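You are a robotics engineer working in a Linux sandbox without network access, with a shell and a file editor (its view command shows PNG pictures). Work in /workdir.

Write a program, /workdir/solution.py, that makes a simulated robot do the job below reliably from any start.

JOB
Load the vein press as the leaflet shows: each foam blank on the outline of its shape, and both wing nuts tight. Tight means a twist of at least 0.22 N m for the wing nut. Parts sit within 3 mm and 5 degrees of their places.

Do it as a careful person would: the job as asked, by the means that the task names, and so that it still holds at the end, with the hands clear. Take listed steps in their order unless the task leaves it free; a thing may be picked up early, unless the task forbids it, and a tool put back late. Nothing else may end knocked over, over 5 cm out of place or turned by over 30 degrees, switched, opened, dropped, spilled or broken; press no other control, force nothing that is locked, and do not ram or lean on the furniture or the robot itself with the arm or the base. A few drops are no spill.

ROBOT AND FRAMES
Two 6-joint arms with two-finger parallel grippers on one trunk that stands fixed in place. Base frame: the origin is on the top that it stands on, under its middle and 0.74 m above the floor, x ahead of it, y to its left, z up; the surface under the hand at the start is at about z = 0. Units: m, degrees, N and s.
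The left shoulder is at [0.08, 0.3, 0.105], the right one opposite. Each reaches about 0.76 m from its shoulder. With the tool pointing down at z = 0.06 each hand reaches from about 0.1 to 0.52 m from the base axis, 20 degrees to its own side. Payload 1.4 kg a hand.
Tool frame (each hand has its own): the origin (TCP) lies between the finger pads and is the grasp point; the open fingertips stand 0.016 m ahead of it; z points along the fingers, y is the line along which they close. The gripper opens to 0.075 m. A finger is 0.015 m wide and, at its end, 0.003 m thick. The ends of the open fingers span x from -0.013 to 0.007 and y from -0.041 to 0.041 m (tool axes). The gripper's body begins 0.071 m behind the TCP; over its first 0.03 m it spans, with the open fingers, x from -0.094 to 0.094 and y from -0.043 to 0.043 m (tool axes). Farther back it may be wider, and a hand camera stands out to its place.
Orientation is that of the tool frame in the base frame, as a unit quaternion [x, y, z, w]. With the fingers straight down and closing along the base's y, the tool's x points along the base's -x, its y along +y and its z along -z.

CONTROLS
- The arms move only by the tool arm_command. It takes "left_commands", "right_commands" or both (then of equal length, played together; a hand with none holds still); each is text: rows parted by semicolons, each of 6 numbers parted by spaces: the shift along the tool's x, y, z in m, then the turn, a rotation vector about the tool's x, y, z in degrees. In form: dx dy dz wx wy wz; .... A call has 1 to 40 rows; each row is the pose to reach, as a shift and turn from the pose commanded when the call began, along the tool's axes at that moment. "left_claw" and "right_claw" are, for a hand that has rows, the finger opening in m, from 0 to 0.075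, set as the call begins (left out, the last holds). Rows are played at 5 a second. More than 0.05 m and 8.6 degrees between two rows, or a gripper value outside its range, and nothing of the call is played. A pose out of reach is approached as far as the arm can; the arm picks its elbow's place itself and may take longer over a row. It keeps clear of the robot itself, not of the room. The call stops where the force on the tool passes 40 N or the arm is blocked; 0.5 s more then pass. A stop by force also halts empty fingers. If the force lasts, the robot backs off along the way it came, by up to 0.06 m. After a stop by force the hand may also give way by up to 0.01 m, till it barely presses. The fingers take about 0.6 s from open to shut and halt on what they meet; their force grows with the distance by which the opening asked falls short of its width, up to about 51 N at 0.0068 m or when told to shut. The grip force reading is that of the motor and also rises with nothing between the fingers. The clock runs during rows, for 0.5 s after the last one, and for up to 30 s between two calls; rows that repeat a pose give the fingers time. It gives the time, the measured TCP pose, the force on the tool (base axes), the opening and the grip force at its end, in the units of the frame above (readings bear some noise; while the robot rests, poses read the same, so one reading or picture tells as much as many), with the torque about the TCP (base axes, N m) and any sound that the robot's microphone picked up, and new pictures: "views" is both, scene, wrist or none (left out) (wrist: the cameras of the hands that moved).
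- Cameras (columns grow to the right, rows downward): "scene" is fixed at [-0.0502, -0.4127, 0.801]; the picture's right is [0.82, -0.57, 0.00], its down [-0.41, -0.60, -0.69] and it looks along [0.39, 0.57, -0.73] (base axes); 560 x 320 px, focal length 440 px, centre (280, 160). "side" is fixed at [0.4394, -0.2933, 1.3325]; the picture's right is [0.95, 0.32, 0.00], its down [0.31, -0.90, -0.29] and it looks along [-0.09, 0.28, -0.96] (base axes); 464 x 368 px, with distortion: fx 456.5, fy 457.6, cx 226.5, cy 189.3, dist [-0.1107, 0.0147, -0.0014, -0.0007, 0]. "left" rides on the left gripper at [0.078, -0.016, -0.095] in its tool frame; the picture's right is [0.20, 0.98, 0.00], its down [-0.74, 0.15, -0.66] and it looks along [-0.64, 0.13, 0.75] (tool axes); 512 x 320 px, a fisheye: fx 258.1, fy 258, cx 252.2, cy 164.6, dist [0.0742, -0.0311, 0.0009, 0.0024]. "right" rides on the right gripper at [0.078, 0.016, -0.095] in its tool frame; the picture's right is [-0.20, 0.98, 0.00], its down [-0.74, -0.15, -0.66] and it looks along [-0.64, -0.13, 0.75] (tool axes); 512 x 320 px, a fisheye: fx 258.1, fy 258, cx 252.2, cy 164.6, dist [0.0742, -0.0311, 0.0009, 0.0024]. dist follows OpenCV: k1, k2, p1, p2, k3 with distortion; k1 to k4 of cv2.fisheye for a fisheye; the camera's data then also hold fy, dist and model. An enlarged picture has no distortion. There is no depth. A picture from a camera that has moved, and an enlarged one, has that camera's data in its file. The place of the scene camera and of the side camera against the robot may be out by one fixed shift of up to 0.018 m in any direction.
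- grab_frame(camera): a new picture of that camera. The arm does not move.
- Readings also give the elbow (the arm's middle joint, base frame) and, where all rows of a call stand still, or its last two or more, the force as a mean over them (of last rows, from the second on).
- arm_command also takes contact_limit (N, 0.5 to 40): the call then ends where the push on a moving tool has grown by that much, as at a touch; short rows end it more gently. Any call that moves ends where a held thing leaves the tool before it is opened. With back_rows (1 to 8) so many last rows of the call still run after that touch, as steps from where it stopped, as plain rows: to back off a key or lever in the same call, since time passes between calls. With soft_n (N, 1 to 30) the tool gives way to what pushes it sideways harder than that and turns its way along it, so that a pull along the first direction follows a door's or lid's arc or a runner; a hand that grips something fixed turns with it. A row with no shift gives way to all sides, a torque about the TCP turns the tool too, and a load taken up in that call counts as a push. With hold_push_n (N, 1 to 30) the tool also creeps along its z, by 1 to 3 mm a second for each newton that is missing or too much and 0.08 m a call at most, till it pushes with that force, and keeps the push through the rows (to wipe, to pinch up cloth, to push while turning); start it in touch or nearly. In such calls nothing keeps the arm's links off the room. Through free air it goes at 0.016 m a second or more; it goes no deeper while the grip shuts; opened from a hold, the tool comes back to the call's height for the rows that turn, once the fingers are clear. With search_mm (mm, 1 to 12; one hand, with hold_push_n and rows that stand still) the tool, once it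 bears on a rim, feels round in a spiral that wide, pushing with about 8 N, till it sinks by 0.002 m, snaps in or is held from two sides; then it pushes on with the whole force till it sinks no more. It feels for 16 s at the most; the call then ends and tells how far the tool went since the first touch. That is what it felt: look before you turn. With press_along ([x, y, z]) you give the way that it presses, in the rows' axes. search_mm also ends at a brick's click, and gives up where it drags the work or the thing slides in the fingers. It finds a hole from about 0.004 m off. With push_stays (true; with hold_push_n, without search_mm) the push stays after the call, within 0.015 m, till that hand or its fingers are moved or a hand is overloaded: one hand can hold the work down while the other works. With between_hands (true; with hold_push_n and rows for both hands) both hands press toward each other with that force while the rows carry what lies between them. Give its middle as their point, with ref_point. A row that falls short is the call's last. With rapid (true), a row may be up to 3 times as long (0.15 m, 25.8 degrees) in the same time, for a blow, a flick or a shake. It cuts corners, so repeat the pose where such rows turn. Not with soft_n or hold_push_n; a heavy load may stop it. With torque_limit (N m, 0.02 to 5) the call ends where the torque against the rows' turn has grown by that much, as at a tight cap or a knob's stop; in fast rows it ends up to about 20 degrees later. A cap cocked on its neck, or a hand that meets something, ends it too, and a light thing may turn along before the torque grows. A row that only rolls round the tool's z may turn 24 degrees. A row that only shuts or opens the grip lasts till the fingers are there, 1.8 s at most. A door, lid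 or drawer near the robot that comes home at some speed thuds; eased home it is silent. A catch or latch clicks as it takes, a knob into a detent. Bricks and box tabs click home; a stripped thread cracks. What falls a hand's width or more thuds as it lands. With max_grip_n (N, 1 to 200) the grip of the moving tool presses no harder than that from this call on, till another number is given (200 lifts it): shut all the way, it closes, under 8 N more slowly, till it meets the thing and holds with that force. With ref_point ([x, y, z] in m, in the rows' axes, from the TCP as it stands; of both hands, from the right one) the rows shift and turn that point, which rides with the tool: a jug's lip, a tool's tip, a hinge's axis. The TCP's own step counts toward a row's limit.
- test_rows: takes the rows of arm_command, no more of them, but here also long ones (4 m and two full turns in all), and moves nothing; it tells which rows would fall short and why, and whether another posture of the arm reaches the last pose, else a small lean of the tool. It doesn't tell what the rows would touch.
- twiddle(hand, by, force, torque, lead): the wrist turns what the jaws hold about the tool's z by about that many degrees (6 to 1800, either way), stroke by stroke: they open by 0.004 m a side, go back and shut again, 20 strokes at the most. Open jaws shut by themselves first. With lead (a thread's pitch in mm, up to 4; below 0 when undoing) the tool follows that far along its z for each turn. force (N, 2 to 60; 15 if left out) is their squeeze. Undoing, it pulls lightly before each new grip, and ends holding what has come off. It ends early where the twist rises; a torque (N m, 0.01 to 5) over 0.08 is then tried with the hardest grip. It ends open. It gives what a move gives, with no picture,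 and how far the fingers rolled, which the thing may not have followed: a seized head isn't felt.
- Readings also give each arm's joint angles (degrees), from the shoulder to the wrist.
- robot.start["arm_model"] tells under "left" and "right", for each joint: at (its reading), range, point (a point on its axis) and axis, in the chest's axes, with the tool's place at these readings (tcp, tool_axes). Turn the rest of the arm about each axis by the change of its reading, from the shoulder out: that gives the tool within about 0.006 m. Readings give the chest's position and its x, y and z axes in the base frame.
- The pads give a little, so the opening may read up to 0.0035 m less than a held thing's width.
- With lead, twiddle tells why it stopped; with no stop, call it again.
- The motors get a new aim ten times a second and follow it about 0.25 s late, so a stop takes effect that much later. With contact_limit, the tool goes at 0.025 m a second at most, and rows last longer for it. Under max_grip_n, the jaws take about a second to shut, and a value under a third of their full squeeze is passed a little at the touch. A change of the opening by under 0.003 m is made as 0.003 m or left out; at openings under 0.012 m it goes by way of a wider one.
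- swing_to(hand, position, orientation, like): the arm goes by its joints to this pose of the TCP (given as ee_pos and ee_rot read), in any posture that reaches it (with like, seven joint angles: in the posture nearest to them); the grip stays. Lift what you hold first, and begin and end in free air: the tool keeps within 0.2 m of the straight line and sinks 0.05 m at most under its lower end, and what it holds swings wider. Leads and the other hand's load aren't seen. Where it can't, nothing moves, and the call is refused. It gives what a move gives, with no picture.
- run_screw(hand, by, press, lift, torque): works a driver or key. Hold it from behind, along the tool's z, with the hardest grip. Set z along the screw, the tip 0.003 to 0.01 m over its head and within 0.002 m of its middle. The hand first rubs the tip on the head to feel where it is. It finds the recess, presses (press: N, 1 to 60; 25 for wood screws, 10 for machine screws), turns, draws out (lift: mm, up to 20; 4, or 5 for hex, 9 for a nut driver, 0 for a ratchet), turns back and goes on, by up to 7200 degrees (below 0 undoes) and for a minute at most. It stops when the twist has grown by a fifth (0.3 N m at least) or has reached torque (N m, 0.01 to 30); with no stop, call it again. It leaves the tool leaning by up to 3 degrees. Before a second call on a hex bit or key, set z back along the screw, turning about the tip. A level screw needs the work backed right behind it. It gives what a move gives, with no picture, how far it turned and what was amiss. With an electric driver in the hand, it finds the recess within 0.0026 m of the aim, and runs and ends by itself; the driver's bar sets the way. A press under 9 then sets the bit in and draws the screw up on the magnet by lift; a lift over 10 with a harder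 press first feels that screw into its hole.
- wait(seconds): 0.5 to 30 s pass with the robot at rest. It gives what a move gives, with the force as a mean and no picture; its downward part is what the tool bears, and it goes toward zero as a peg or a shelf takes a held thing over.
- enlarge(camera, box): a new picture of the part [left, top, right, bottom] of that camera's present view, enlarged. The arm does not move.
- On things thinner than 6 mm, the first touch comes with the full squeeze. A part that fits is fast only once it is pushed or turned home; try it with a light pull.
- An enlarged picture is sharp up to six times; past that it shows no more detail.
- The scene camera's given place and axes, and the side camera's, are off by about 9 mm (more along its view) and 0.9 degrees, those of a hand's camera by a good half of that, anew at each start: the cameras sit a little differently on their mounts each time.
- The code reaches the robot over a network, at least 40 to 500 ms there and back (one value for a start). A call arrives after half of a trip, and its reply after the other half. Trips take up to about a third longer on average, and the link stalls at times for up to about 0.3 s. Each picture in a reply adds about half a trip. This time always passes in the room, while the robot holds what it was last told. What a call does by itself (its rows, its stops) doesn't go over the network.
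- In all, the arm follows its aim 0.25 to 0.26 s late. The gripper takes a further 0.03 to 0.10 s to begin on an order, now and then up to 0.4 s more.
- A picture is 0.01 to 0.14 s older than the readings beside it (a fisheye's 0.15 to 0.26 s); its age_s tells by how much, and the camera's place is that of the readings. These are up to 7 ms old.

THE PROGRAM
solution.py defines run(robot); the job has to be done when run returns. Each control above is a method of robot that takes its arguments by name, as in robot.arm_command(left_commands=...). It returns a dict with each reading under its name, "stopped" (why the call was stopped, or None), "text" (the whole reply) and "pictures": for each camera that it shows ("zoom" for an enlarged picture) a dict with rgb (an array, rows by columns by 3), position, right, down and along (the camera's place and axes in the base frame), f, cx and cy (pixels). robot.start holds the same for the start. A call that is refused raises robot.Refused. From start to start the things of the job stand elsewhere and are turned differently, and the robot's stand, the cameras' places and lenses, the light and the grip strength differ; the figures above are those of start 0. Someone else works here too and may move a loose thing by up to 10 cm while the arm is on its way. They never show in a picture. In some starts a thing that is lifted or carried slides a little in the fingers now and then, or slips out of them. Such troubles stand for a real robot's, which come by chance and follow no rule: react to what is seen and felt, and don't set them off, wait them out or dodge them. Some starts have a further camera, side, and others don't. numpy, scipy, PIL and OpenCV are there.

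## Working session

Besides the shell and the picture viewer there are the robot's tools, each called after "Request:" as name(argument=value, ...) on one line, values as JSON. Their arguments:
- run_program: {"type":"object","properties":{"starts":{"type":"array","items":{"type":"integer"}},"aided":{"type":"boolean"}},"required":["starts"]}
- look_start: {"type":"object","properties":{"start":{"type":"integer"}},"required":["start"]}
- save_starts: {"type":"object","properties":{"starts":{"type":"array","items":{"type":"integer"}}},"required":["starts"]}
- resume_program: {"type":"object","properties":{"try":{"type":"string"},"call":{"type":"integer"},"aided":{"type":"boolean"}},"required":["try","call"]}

Start 0 reads:
t: 0.0
left_ee_pos: [0.3978, 0.2951, 0.1157]
left_ee_rot: [-0.001, 1.0, -0.005, -0.004]
left_ft_force: [0.3, 0.1, -0.4]
left_ft_torque: [0.02, -0.03, 0.01]
left_grip_width: 0.075
left_grasp_force: 0.0
left_joint angles: [0.5, 25.0, 0.0, 76.2, 79.2, 89.4, 0.6]
left_elbow: [0.192, 0.299, 0.344]
right_ee_pos: [0.398, -0.2949, 0.1207]
right_ee_rot: [0.002, 1.0, 0.006, -0.011]
right_ft_force: [-1.1, 0.5, 0.3]
right_ft_torque: [0.0, 0.0, -0.02]
right_grip_width: 0.075
right_grasp_force: 0.0
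right_joint angles: [0.4, 26.1, 0.0, 73.6, 81.6, 89.2, 0.6]
right_elbow: [0.196, -0.2989, 0.3421]
chest position: [-0.0, -0.0001, 0.1051]
chest axes: [[1.0, 0.0, 0.0], [0.0, 1.0, 0.0], [0.0, 0.0, 1.0]]
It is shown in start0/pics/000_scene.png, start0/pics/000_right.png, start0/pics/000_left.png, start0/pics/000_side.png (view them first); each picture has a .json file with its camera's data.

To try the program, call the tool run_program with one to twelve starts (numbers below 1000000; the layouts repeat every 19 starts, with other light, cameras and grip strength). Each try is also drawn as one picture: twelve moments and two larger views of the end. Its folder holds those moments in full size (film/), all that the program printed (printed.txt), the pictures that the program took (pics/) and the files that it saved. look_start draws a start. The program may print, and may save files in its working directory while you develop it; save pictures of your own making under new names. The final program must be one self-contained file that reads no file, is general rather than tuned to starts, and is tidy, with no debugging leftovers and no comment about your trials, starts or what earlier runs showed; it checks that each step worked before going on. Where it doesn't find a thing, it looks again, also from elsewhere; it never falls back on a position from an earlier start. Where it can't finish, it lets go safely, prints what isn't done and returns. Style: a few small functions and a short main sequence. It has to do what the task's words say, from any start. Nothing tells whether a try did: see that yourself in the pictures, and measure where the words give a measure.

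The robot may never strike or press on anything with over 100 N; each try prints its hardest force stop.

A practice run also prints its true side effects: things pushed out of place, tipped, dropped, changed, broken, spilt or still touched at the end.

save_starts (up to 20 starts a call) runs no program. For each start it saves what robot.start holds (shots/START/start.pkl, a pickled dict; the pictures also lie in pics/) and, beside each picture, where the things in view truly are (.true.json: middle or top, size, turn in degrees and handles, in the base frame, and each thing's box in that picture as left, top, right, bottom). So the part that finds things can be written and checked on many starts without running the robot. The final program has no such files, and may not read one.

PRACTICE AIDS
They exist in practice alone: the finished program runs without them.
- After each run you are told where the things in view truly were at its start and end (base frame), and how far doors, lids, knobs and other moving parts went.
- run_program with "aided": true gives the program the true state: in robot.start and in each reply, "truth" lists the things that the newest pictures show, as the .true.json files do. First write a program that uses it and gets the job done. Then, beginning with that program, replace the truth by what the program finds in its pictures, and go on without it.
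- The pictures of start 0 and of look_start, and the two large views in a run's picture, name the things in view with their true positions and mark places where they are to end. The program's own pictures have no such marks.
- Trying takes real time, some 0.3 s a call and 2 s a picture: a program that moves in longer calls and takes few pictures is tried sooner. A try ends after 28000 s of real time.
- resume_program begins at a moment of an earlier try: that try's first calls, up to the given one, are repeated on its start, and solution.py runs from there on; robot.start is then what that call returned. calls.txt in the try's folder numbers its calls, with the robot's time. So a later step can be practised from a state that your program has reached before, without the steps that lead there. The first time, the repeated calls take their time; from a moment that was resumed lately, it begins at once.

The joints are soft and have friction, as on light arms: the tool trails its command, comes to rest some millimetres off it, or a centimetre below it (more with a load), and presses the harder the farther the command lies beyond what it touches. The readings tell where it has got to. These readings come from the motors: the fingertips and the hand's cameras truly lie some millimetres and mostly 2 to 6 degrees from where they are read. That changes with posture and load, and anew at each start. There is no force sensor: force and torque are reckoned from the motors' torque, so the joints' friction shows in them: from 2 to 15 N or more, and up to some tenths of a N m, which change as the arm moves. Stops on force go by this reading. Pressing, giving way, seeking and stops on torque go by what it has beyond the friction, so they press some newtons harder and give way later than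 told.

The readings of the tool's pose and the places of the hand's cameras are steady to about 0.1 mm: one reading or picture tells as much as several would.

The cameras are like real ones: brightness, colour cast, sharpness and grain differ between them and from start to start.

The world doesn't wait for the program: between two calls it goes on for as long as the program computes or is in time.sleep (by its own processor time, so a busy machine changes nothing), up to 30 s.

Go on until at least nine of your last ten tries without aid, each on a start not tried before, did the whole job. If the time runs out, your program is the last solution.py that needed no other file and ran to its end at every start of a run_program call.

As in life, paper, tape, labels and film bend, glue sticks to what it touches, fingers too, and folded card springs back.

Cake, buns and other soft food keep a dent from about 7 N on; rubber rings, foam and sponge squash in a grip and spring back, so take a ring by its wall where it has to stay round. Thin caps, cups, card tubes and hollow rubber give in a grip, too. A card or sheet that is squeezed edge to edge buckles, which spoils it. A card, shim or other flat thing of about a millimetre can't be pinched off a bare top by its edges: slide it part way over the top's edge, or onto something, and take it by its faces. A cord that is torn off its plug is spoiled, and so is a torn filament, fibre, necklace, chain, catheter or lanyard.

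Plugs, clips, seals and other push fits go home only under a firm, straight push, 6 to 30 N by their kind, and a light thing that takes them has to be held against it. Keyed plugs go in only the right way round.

```bash
cd /workdir; ls -laR . | head -60; cat start0/pics/*.json | head -150; nproc; free -g; python3 -V
```

```text
.:
total 16
drwxr-xr-x  4 agent agent 4096 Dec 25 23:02 .
drwxr-xr-x 22 root  root  4096 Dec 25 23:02 ..
drwxr-xr-x  2 agent agent 4096 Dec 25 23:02 pics
drwxr-xr-x  3 agent agent 4096 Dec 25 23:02 start0

./pics:
total 8
drwxr-xr-x 2 agent agent 4096 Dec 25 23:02 .
drwxr-xr-x 4 agent agent 4096 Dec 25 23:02 ..

./start0:
total 12
drwxr-xr-x 3 agent agent 4096 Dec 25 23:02 .
drwxr-xr-x 4 agent agent 4096 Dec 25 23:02 ..
drwxr-xr-x 2 agent agent 4096 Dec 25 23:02 pics

./start0/pics:
total 1036
drwxr-xr-x 2 agent agent   4096 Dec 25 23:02 .
drwxr-xr-x 3 agent agent   4096 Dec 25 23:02 ..
-rw-r--r-- 1 agent agent    273 Jan  1  1970 000_left.json
-rw-r--r-- 1 agent agent 238020 Jan  1  1970 000_left.png
-rw-r--r-- 1 agent agent    276 Jan  1  1970 000_right.json
-rw-r--r-- 1 agent agent 230760 Jan  1  1970 000_right.png
-rw-r--r-- 1 agent agent    197 Jan  1  1970 000_scene.json
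-rw-r--r-- 1 agent agent 307406 Jan  1  1970 000_scene.png
-rw-r--r-- 1 agent agent    277 Jan  1  1970 000_side.json
-rw-r--r-- 1 agent agent 249488 Jan  1  1970 000_side.png
{"position": [0.3214, 0.2806, 0.2105], "right": [-0.2045, 0.9788, -0.008], "down": [0.7439, 0.1607, 0.6487], "along": [0.6363, 0.1267, -0.761], "f": 258.1, "cx": 252.2, "cy": 164.6, "fy": 258.0, "dist": [0.0742, -0.0311, 0.0009, 0.0024], "model": "fisheye", "age_s": 0.209}{"position": [0.3225, -0.2794, 0.2174], "right": [0.2072, 0.9783, 0.0086], "down": [0.7535, -0.1651, 0.6364], "along": [0.6239, -0.1254, -0.7713], "f": 258.1, "cx": 252.2, "cy": 164.6, "fy": 258.0, "dist": [0.0742, -0.0311, 0.0009, 0.0024], "model": "fisheye", "age_s": 0.187}{"position": [-0.0502, -0.4127, 0.801], "right": [0.824, -0.5665, 0.0], "down": [-0.4117, -0.5988, -0.687], "along": [0.3892, 0.5661, -0.7267], "f": 439.6, "cx": 280.0, "cy": 160.0, "age_s": 0.103}{"position": [0.4394, -0.2933, 1.3325], "right": [0.9464, 0.323, 0.0], "down": [0.3088, -0.9046, -0.2939], "along": [-0.0949, 0.2782, -0.9558], "f": 456.5, "cx": 226.5, "cy": 189.3, "fy": 457.6, "dist": [-0.1107, 0.0147, -0.0014, -0.0007, 0], "model": "radial", "age_s": 0.122}2
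               total        used        free      shared  buff/cache   available
Mem:               3           0           3           0           0           3
Swap:              0           0           0
Python 3.13.15
```

View /workdir/start0/pics/000_scene.png

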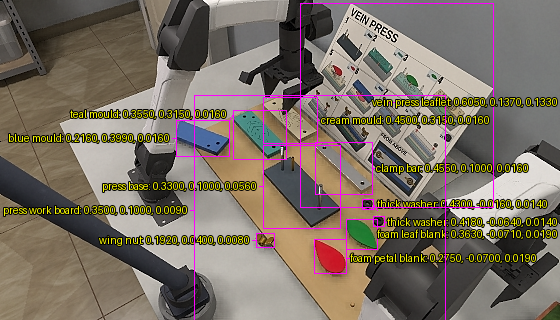

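View /workdir/start0/pics/000_right.png

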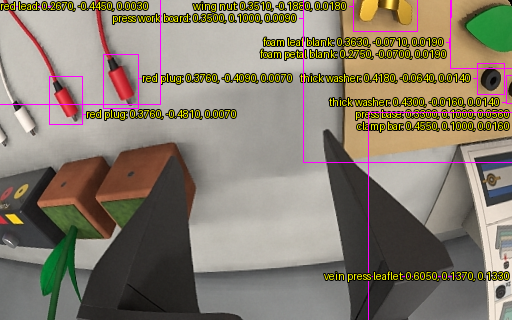

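View /workdir/start0/pics/000_left.png

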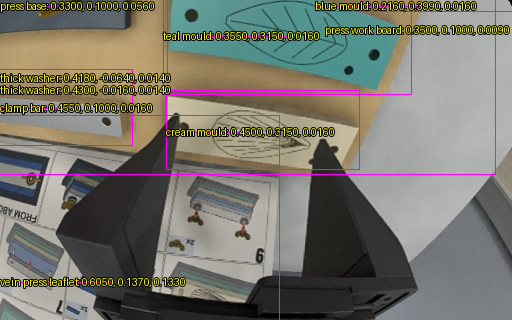

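View /workdir/start0/pics/000_side.png

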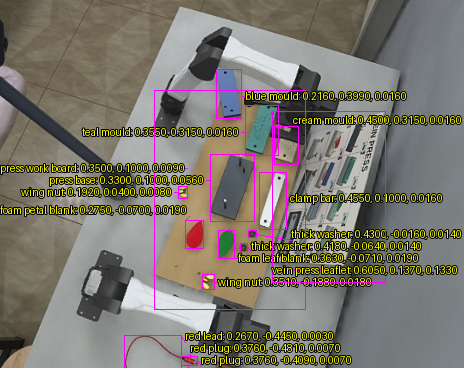

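Request:
save_starts(starts=[0,1,2,3,4,5,6,7,8,9,10,11,12,13,14,15,16,17,18])

```text
shots/0: start.pkl, pics/000_scene.true.json, pics/000_right.true.json, pics/000_left.true.json, pics/000_side.true.json
shots/1: start.pkl, pics/000_scene.true.json, pics/000_right.true.json, pics/000_left.true.json, pics/000_side.true.json
shots/2: start.pkl, pics/000_scene.true.json, pics/000_right.true.json, pics/000_left.true.json, pics/000_side.true.json
shots/3: start.pkl, pics/000_scene.true.json, pics/000_right.true.json, pics/000_left.true.json, pics/000_side.true.json
shots/4: start.pkl, pics/000_scene.true.json, pics/000_right.true.json, pics/000_left.true.json, pics/000_side.true.json
shots/5: start.pkl, pics/000_scene.true.json, pics/000_right.true.json, pics/000_left.true.json, pics/000_side.true.json
shots/6: start.pkl, pics/000_scene.true.json, pics/000_right.true.json, pics/000_left.true.json, pics/000_side.true.json
shots/7: start.pkl, pics/000_scene.true.json, pics/000_right.true.json, pics/000_left.true.json, pics/000_side.true.json
shots/8: start.pkl, pics/000_scene.true.json, pics/000_right.true.json, pics/000_left.true.json, pics/000_side.true.json
shots/9: start.pkl, pics/000_scene.true.json, pics/000_right.true.json, pics/000_left.true.json, pics/000_side.true.json
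shots/10: start.pkl, pics/000_scene.true.json, pics/000_right.true.json, pics/000_left.true.json, pics/000_side.true.json
shots/11: start.pkl, pics/000_scene.true.json, pics/000_right.true.json, pics/000_left.true.json, pics/000_side.true.json
shots/12: start.pkl, pics/000_scene.true.json, pics/000_right.true.json, pics/000_left.true.json, pics/000_side.true.json
shots/13: start.pkl, pics/000_scene.true.json, pics/000_right.true.json, pics/000_left.true.json, pics/000_side.true.json
shots/14: start.pkl, pics/000_scene.true.json, pics/000_right.true.json, pics/000_left.true.json, pics/000_side.true.json
shots/15: start.pkl, pics/000_scene.true.json, pics/000_right.true.json, pics/000_left.true.json, pics/000_side.true.json
shots/16: start.pkl, pics/000_scene.true.json, pics/000_right.true.json, pics/000_left.true.json, pics/000_side.true.json
shots/17: start.pkl, pics/000_scene.true.json, pics/000_right.true.json, pics/000_left.true.json, pics/000_side.true.json
shots/18: start.pkl, pics/000_scene.true.json, pics/000_right.true.json, pics/000_left.true.json, pics/000_side.true.json
```

```bash
cd /workdir; cat > solution.py <<'E'
def run(robot):
    print(robot.start["text"] if "text" in robot.start else None)
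    print(robot.start.keys())
    print(robot.start["arm_model"])
    for box in ([295,0,500,210],[320,0,420,100],[380,30,500,130],[300,80,410,180],[370,110,470,210]):
        r = robot.enlarge(camera="scene", box=box)
        print(r["text"], r["pictures"]["zoom"]["rgb"].shape)
    r = robot.enlarge(camera="side", box=[290,100,400,290])
    r = robot.enlarge(camera="side", box=[170,60,310,300])
    r = robot.enlarge(camera="scene", box=[170,90,390,290])
E
```

```text
(no output)
```

Request:
run_program(starts=[0], aided=true)

```text
start 0: the program ran to its end; ended at 1 s after 8 calls; force stops 0; side effects: none; picture: runs/002_start0/film.png
truly, at the start (base frame, m): press base middle [0.33, 0.1, 0.056], turned -90.0 degrees; teal mould middle [0.355, 0.315, 0.016], turned -90.0 degrees; foam leaf blank middle [0.363, -0.071, 0.019], turned -90.0 degrees; cream mould middle [0.45, 0.315, 0.016], turned -90.0 degrees; foam petal blank middle [0.275, -0.07, 0.019], turned -90.0 degrees; blue mould middle [0.216, 0.399, 0.016], turned 117.0 degrees; clamp bar middle [0.455, 0.1, 0.016], turned -90.0 degrees; thick washer middle [0.418, -0.064, 0.014], turned -152.0 degrees; thick washer middle [0.43, -0.016, 0.014], turned -139.0 degrees; wing nut middle [0.351, -0.188, 0.018], turned 83.0 degrees; wing nut middle [0.192, 0.04, 0.008], turned 115.0 degrees; red plug middle [0.376, -0.409, 0.007], turned -90.0 degrees; red plug middle [0.376, -0.481, 0.007], turned -90.0 degrees; press work board middle [0.35, 0.1, 0.009], turned -90.0 degrees; red lead middle [0.267, -0.445, 0.003]; vein press leaflet middle [0.605, 0.137, 0.133], turned -90.0 degrees
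truly, at the end (base frame, m): press base middle [0.33, 0.1, 0.056], turned -90.0 degrees; teal mould middle [0.355, 0.315, 0.016], turned -90.0 degrees; foam leaf blank middle [0.363, -0.071, 0.019], turned -90.0 degrees; cream mould middle [0.45, 0.315, 0.016], turned -90.0 degrees; foam petal blank middle [0.275, -0.07, 0.019], turned -90.0 degrees; blue mould middle [0.216, 0.399, 0.016], turned 117.0 degrees; clamp bar middle [0.455, 0.1, 0.016], turned -90.0 degrees; thick washer middle [0.418, -0.064, 0.014], turned -152.0 degrees; thick washer middle [0.43, -0.016, 0.014], turned -139.0 degrees; wing nut middle [0.351, -0.188, 0.018], turned 83.0 degrees; wing nut middle [0.192, 0.04, 0.008], turned 115.0 degrees; red plug middle [0.376, -0.409, 0.007], turned -90.0 degrees; red plug middle [0.376, -0.481, 0.007], turned -90.0 degrees; press work board middle [0.35, 0.1, 0.009], turned -90.0 degrees; red lead middle [0.267, -0.445, 0.003]; vein press leaflet middle [0.605, 0.137, 0.133], turned -90.0 degrees
_ee_pos: [0.398, -0.2949, 0.1207]
right_ee_rot: [0.002, 1.0, 0.006, -0.011]
right_ft_force: [-1.1, 0.5, 0.3]
right_ft_torque: [0.0, 0.0, -0.02]
right_grip_width: 0.075
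right_grasp_force: 0.0
right_joint angles: [0.4, 26.1, 0.0, 73.6, 81.6, 89.2, 0.6]
right_elbow: [0.196, -0.2989, 0.3421]
chest position: [-0.0, -0.0001, 0.1051]
chest axes: [[1.0, 0.0, 0.0], [0.0, 1.0, 0.0], [0.0, 0.0, 1.0]]
dict_keys(['stopped', 'text', 't', 'left_ee_pos', 'left_ee_rot', 'left_ft_force', 'left_ft_torque', 'left_grip_width', 'left_grasp_force', 'left_joint angles', 'left_elbow', 'right_ee_pos', 'right_ee_rot', 'right_ft_force', 'right_ft_torque', 'right_grip_width', 'right_grasp_force', 'right_joint angles', 'right_elbow', 'chest position', 'chest axes', 'truth', 'pictures', 'arm_model'])
{'left': {'at': [0.45, 25.0, 0.0, 76.2, 79.23, 89.39, 0.59], 'range': [[-148.0, 173.0], [-88.0, 118.0], [0.0, 0.0], [2.0, 175.0], [-88.0, 88.0], [2.0, 178.0], [-118.0, 118.0]], 'point': [[0.06, 0.3, -0.0409], [0.08, 0.2998, 0.0], [0.08, 0.2998, 0.0], [0.1916, 0.2989, 0.2393], [0.4435, 0.297, 0.2506], [0.4825, 0.2967, 0.1763], [0.4427, 0.2966, 0.1413]], 'axis': [[0.0, 0.0, -1.0], [0.0079, 1.0, 0.0], [0.0, 0.0, 0.0], [0.0079, 1.0, 0.0], [0.0079, 1.0, 0.0], [0.9999, -0.0079, -0.0075], [0.0076, 0.0106, 0.9999]], 'slides': [False, False, False, False, False, False, False], 'tcp': [0.3977, 0.2951, 0.0106], 'tool_axes': [[-1.0, -0.0025, 0.0076], [-0.0025, 0.9999, -0.0106], [-0.0076, -0.0106, -0.9999]]}, 'right': {'at': [0.42, 26.07, 0.0, 73.65, 81.61, 89.25, 0.6], 'range': [[-148.0, 173.0], [-88.0, 118.0], [0.0, 0.0], [2.0, 175.0], [-88.0, 88.0], [2.0, 178.0], [-118.0, 118.0]], 'point': [[0.06, -0.3, -0.0409], [0.08, -0.2998, 0.0], [0.08, -0.2998, 0.0], [0.196, -0.299, 0.2372], [0.4476, -0.2972, 0.2549], [0.4854, -0.2969, 0.18], [0.4451, -0.2967, 0.1457]], 'axis': [[0.0, 0.0, 1.0], [-0.0073, 1.0, 0.0], [0.0, 0.0, 0.0], [-0.0073, 1.0, 0.0], [-0.0073, 1.0, 0.0], [-0.9997, -0.0073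, 0.0232], [-0.0233, 0.013, -0.9996]], 'slides': [False, False, False, False, False, False, False], 'tcp': [0.3981, -0.2949, 0.0157], 'tool_axes': [[-0.9997, 0.0032, 0.0234], [0.0035, 0.9999, 0.0129], [-0.0233, 0.013, -0.9996]]}}
1.52 times; it has an f, cx and cy of its own (320, 560, 3)
3.20 times; it has an f, cx and cy of its own (320, 560, 3)
3.20 times; it has an f, cx and cy of its own (320, 560, 3)
3.20 times; it has an f, cx and cy of its own (320, 560, 3)
3.20 times; it has an f, cx and cy of its own (320, 560, 3)
```

```bash
cd /workdir; ls -R runs | head -60; cat runs/002_start0/calls.txt; cat shots/0/pics/000_scene.true.json; ls shots/*/pics | head -40
```

```text
runs:
002_start0

runs/002_start0:
calls.txt
film
film.png
pics
printed.txt
solution.py

runs/002_start0/film:
00_0s.png
01_0s.png
02_0s.png
03_0s.png
04_0s.png
05_0s.png
06_1s.png
07_1s.png
08_1s.png
09_1s.png
10_1s.png
11_1s.png

runs/002_start0/pics:
000_left.json
000_left.png
000_right.json
000_right.png
000_scene.json
000_scene.png
000_side.json
000_side.png
001_zoom.json
001_zoom.png
002_zoom.json
002_zoom.png
003_zoom.json
003_zoom.png
004_zoom.json
004_zoom.png
005_zoom.json
005_zoom.png
006_zoom.json
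006_zoom.png
007_zoom.json
007_zoom.png
008_zoom.json
008_zoom.png
1 0.1 s enlarge
2 0.3 s enlarge
3 0.4 s enlarge
4 0.6 s enlarge
5 0.8 s enlarge
6 1.0 s enlarge
7 1.1 s enlarge
8 1.3 s enlarge
{"time_s": 0.0, "things": [{"name": "press base", "centre": [0.33, 0.1, 0.056], "size": [0.19, 0.08, 0.094], "yaw": -90.0, "tilt": 0, "foot_top_z": [0.009, 0.103], "box": [263, 145, 340, 228]}, {"name": "teal mould", "centre": [0.355, 0.315, 0.016], "size": [0.17, 0.056, 0.014], "yaw": -90.0, "tilt": 0, "foot_top_z": [0.009, 0.023], "box": [233, 110, 286, 159]}, {"name": "foam leaf blank", "centre": [0.363, -0.071, 0.019], "size": [0.088, 0.044, 0.003], "yaw": -90.0, "tilt": 0, "foot_top_z": [0.017, 0.02], "box": [346, 219, 377, 249]}, {"name": "cream mould", "centre": [0.45, 0.315, 0.016], "size": [0.17, 0.056, 0.014], "yaw": -90.0, "tilt": 0, "foot_top_z": [0.009, 0.023], "box": [263, 97, 317, 143]}, {"name": "foam petal blank", "centre": [0.275, -0.07, 0.019], "size": [0.088, 0.048, 0.003], "yaw": -90.0, "tilt": 0, "foot_top_z": [0.017, 0.02], "box": [314, 239, 346, 273]}, {"name": "blue mould", "centre": [0.216, 0.399, 0.016], "size": [0.17, 0.056, 0.014], "yaw": 117.0, "tilt": 0, "foot_top_z": [0.009, 0.023], "box": [176, 120, 229, 156]}, {"name": "clamp bar", "centre": [0.455, 0.1, 0.016], "size": [0.17, 0.032, 0.014], "yaw": -90.0, "tilt": 0, "foot_top_z": [0.009, 0.023], "box": [315, 142, 372, 194]}, {"name": "thick washer", "centre": [0.418, -0.064, 0.014], "size": [0.022, 0.022, 0.009], "yaw": -152.0, "tilt": 0, "foot_top_z": [0.009, 0.018], "box": [373, 216, 384, 226]}, {"name": "thick washer", "centre": [0.43, -0.016, 0.014], "size": [0.022, 0.022, 0.009], "yaw": -139.0, "tilt": 0, "foot_top_z": [0.009, 0.018], "box": [362, 199, 373, 209]}, {"name": "wing nut", "centre":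 [0.351, -0.188, 0.018], "size": [0.043, 0.017, 0.024], "yaw": 83.0, "tilt": 90, "foot_top_z": [0.009, 0.026]}, {"name": "wing nut", "centre": [0.192, 0.04, 0.008], "size": [0.043, 0.017, 0.024], "yaw": 115.0, "tilt": 90, "foot_top_z": [-0.006, 0.023], "box": [256, 233, 274, 247]}, {"name": "red plug", "centre": [0.376, -0.409, 0.007], "size": [0.014, 0.014, 0.048], "yaw": -90.0, "tilt": 90, "foot_top_z": [0.0, 0.014]}, {"name": "red plug", "centre": [0.376, -0.481, 0.007], "size": [0.014, 0.014, 0.048], "yaw": -90.0, "tilt": 90, "foot_top_z": [0.0, 0.014]}, {"name": "press work board", "centre": [0.35, 0.1, 0.009], "size": [0.64, 0.3, 0.017], "yaw": -90.0, "tilt": 0, "foot_top_z": [0.0, 0.017], "box": [194, 95, 445, 320]}, {"name": "red lead", "centre": [0.267, -0.445, 0.003], "corners": [[0.218, -0.4, 0.002], [0.222, -0.492, 0.002], [0.354, -0.481, 0.007], [0.354, -0.409, 0.007]], "top_z": 0.007}, {"name": "vein press leaflet", "centre": [0.605, 0.137, 0.133], "size": [0.42, 0.193, 0.265], "yaw": -90.0, "tilt": 0, "foot_top_z": [0.0, 0.265], "box": [300, 3, 493, 207]}]}shots/0/pics:
000_left.json
000_left.png
000_left.true.json
000_right.json
000_right.png
000_right.true.json
000_scene.json
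000_scene.png
000_scene.true.json
000_side.json
000_side.png
000_side.true.json

shots/1/pics:
000_left.json
000_left.png
000_left.true.json
000_right.json
000_right.png
000_right.true.json
000_scene.json
000_scene.png
000_scene.true.json
000_side.json
000_side.png
000_side.true.json

shots/10/pics:
000_left.json
000_left.png
000_left.true.json
000_right.json
000_right.png
000_right.true.json
000_scene.json
000_scene.png
000_scene.true.json
000_side.json
000_side.png
```

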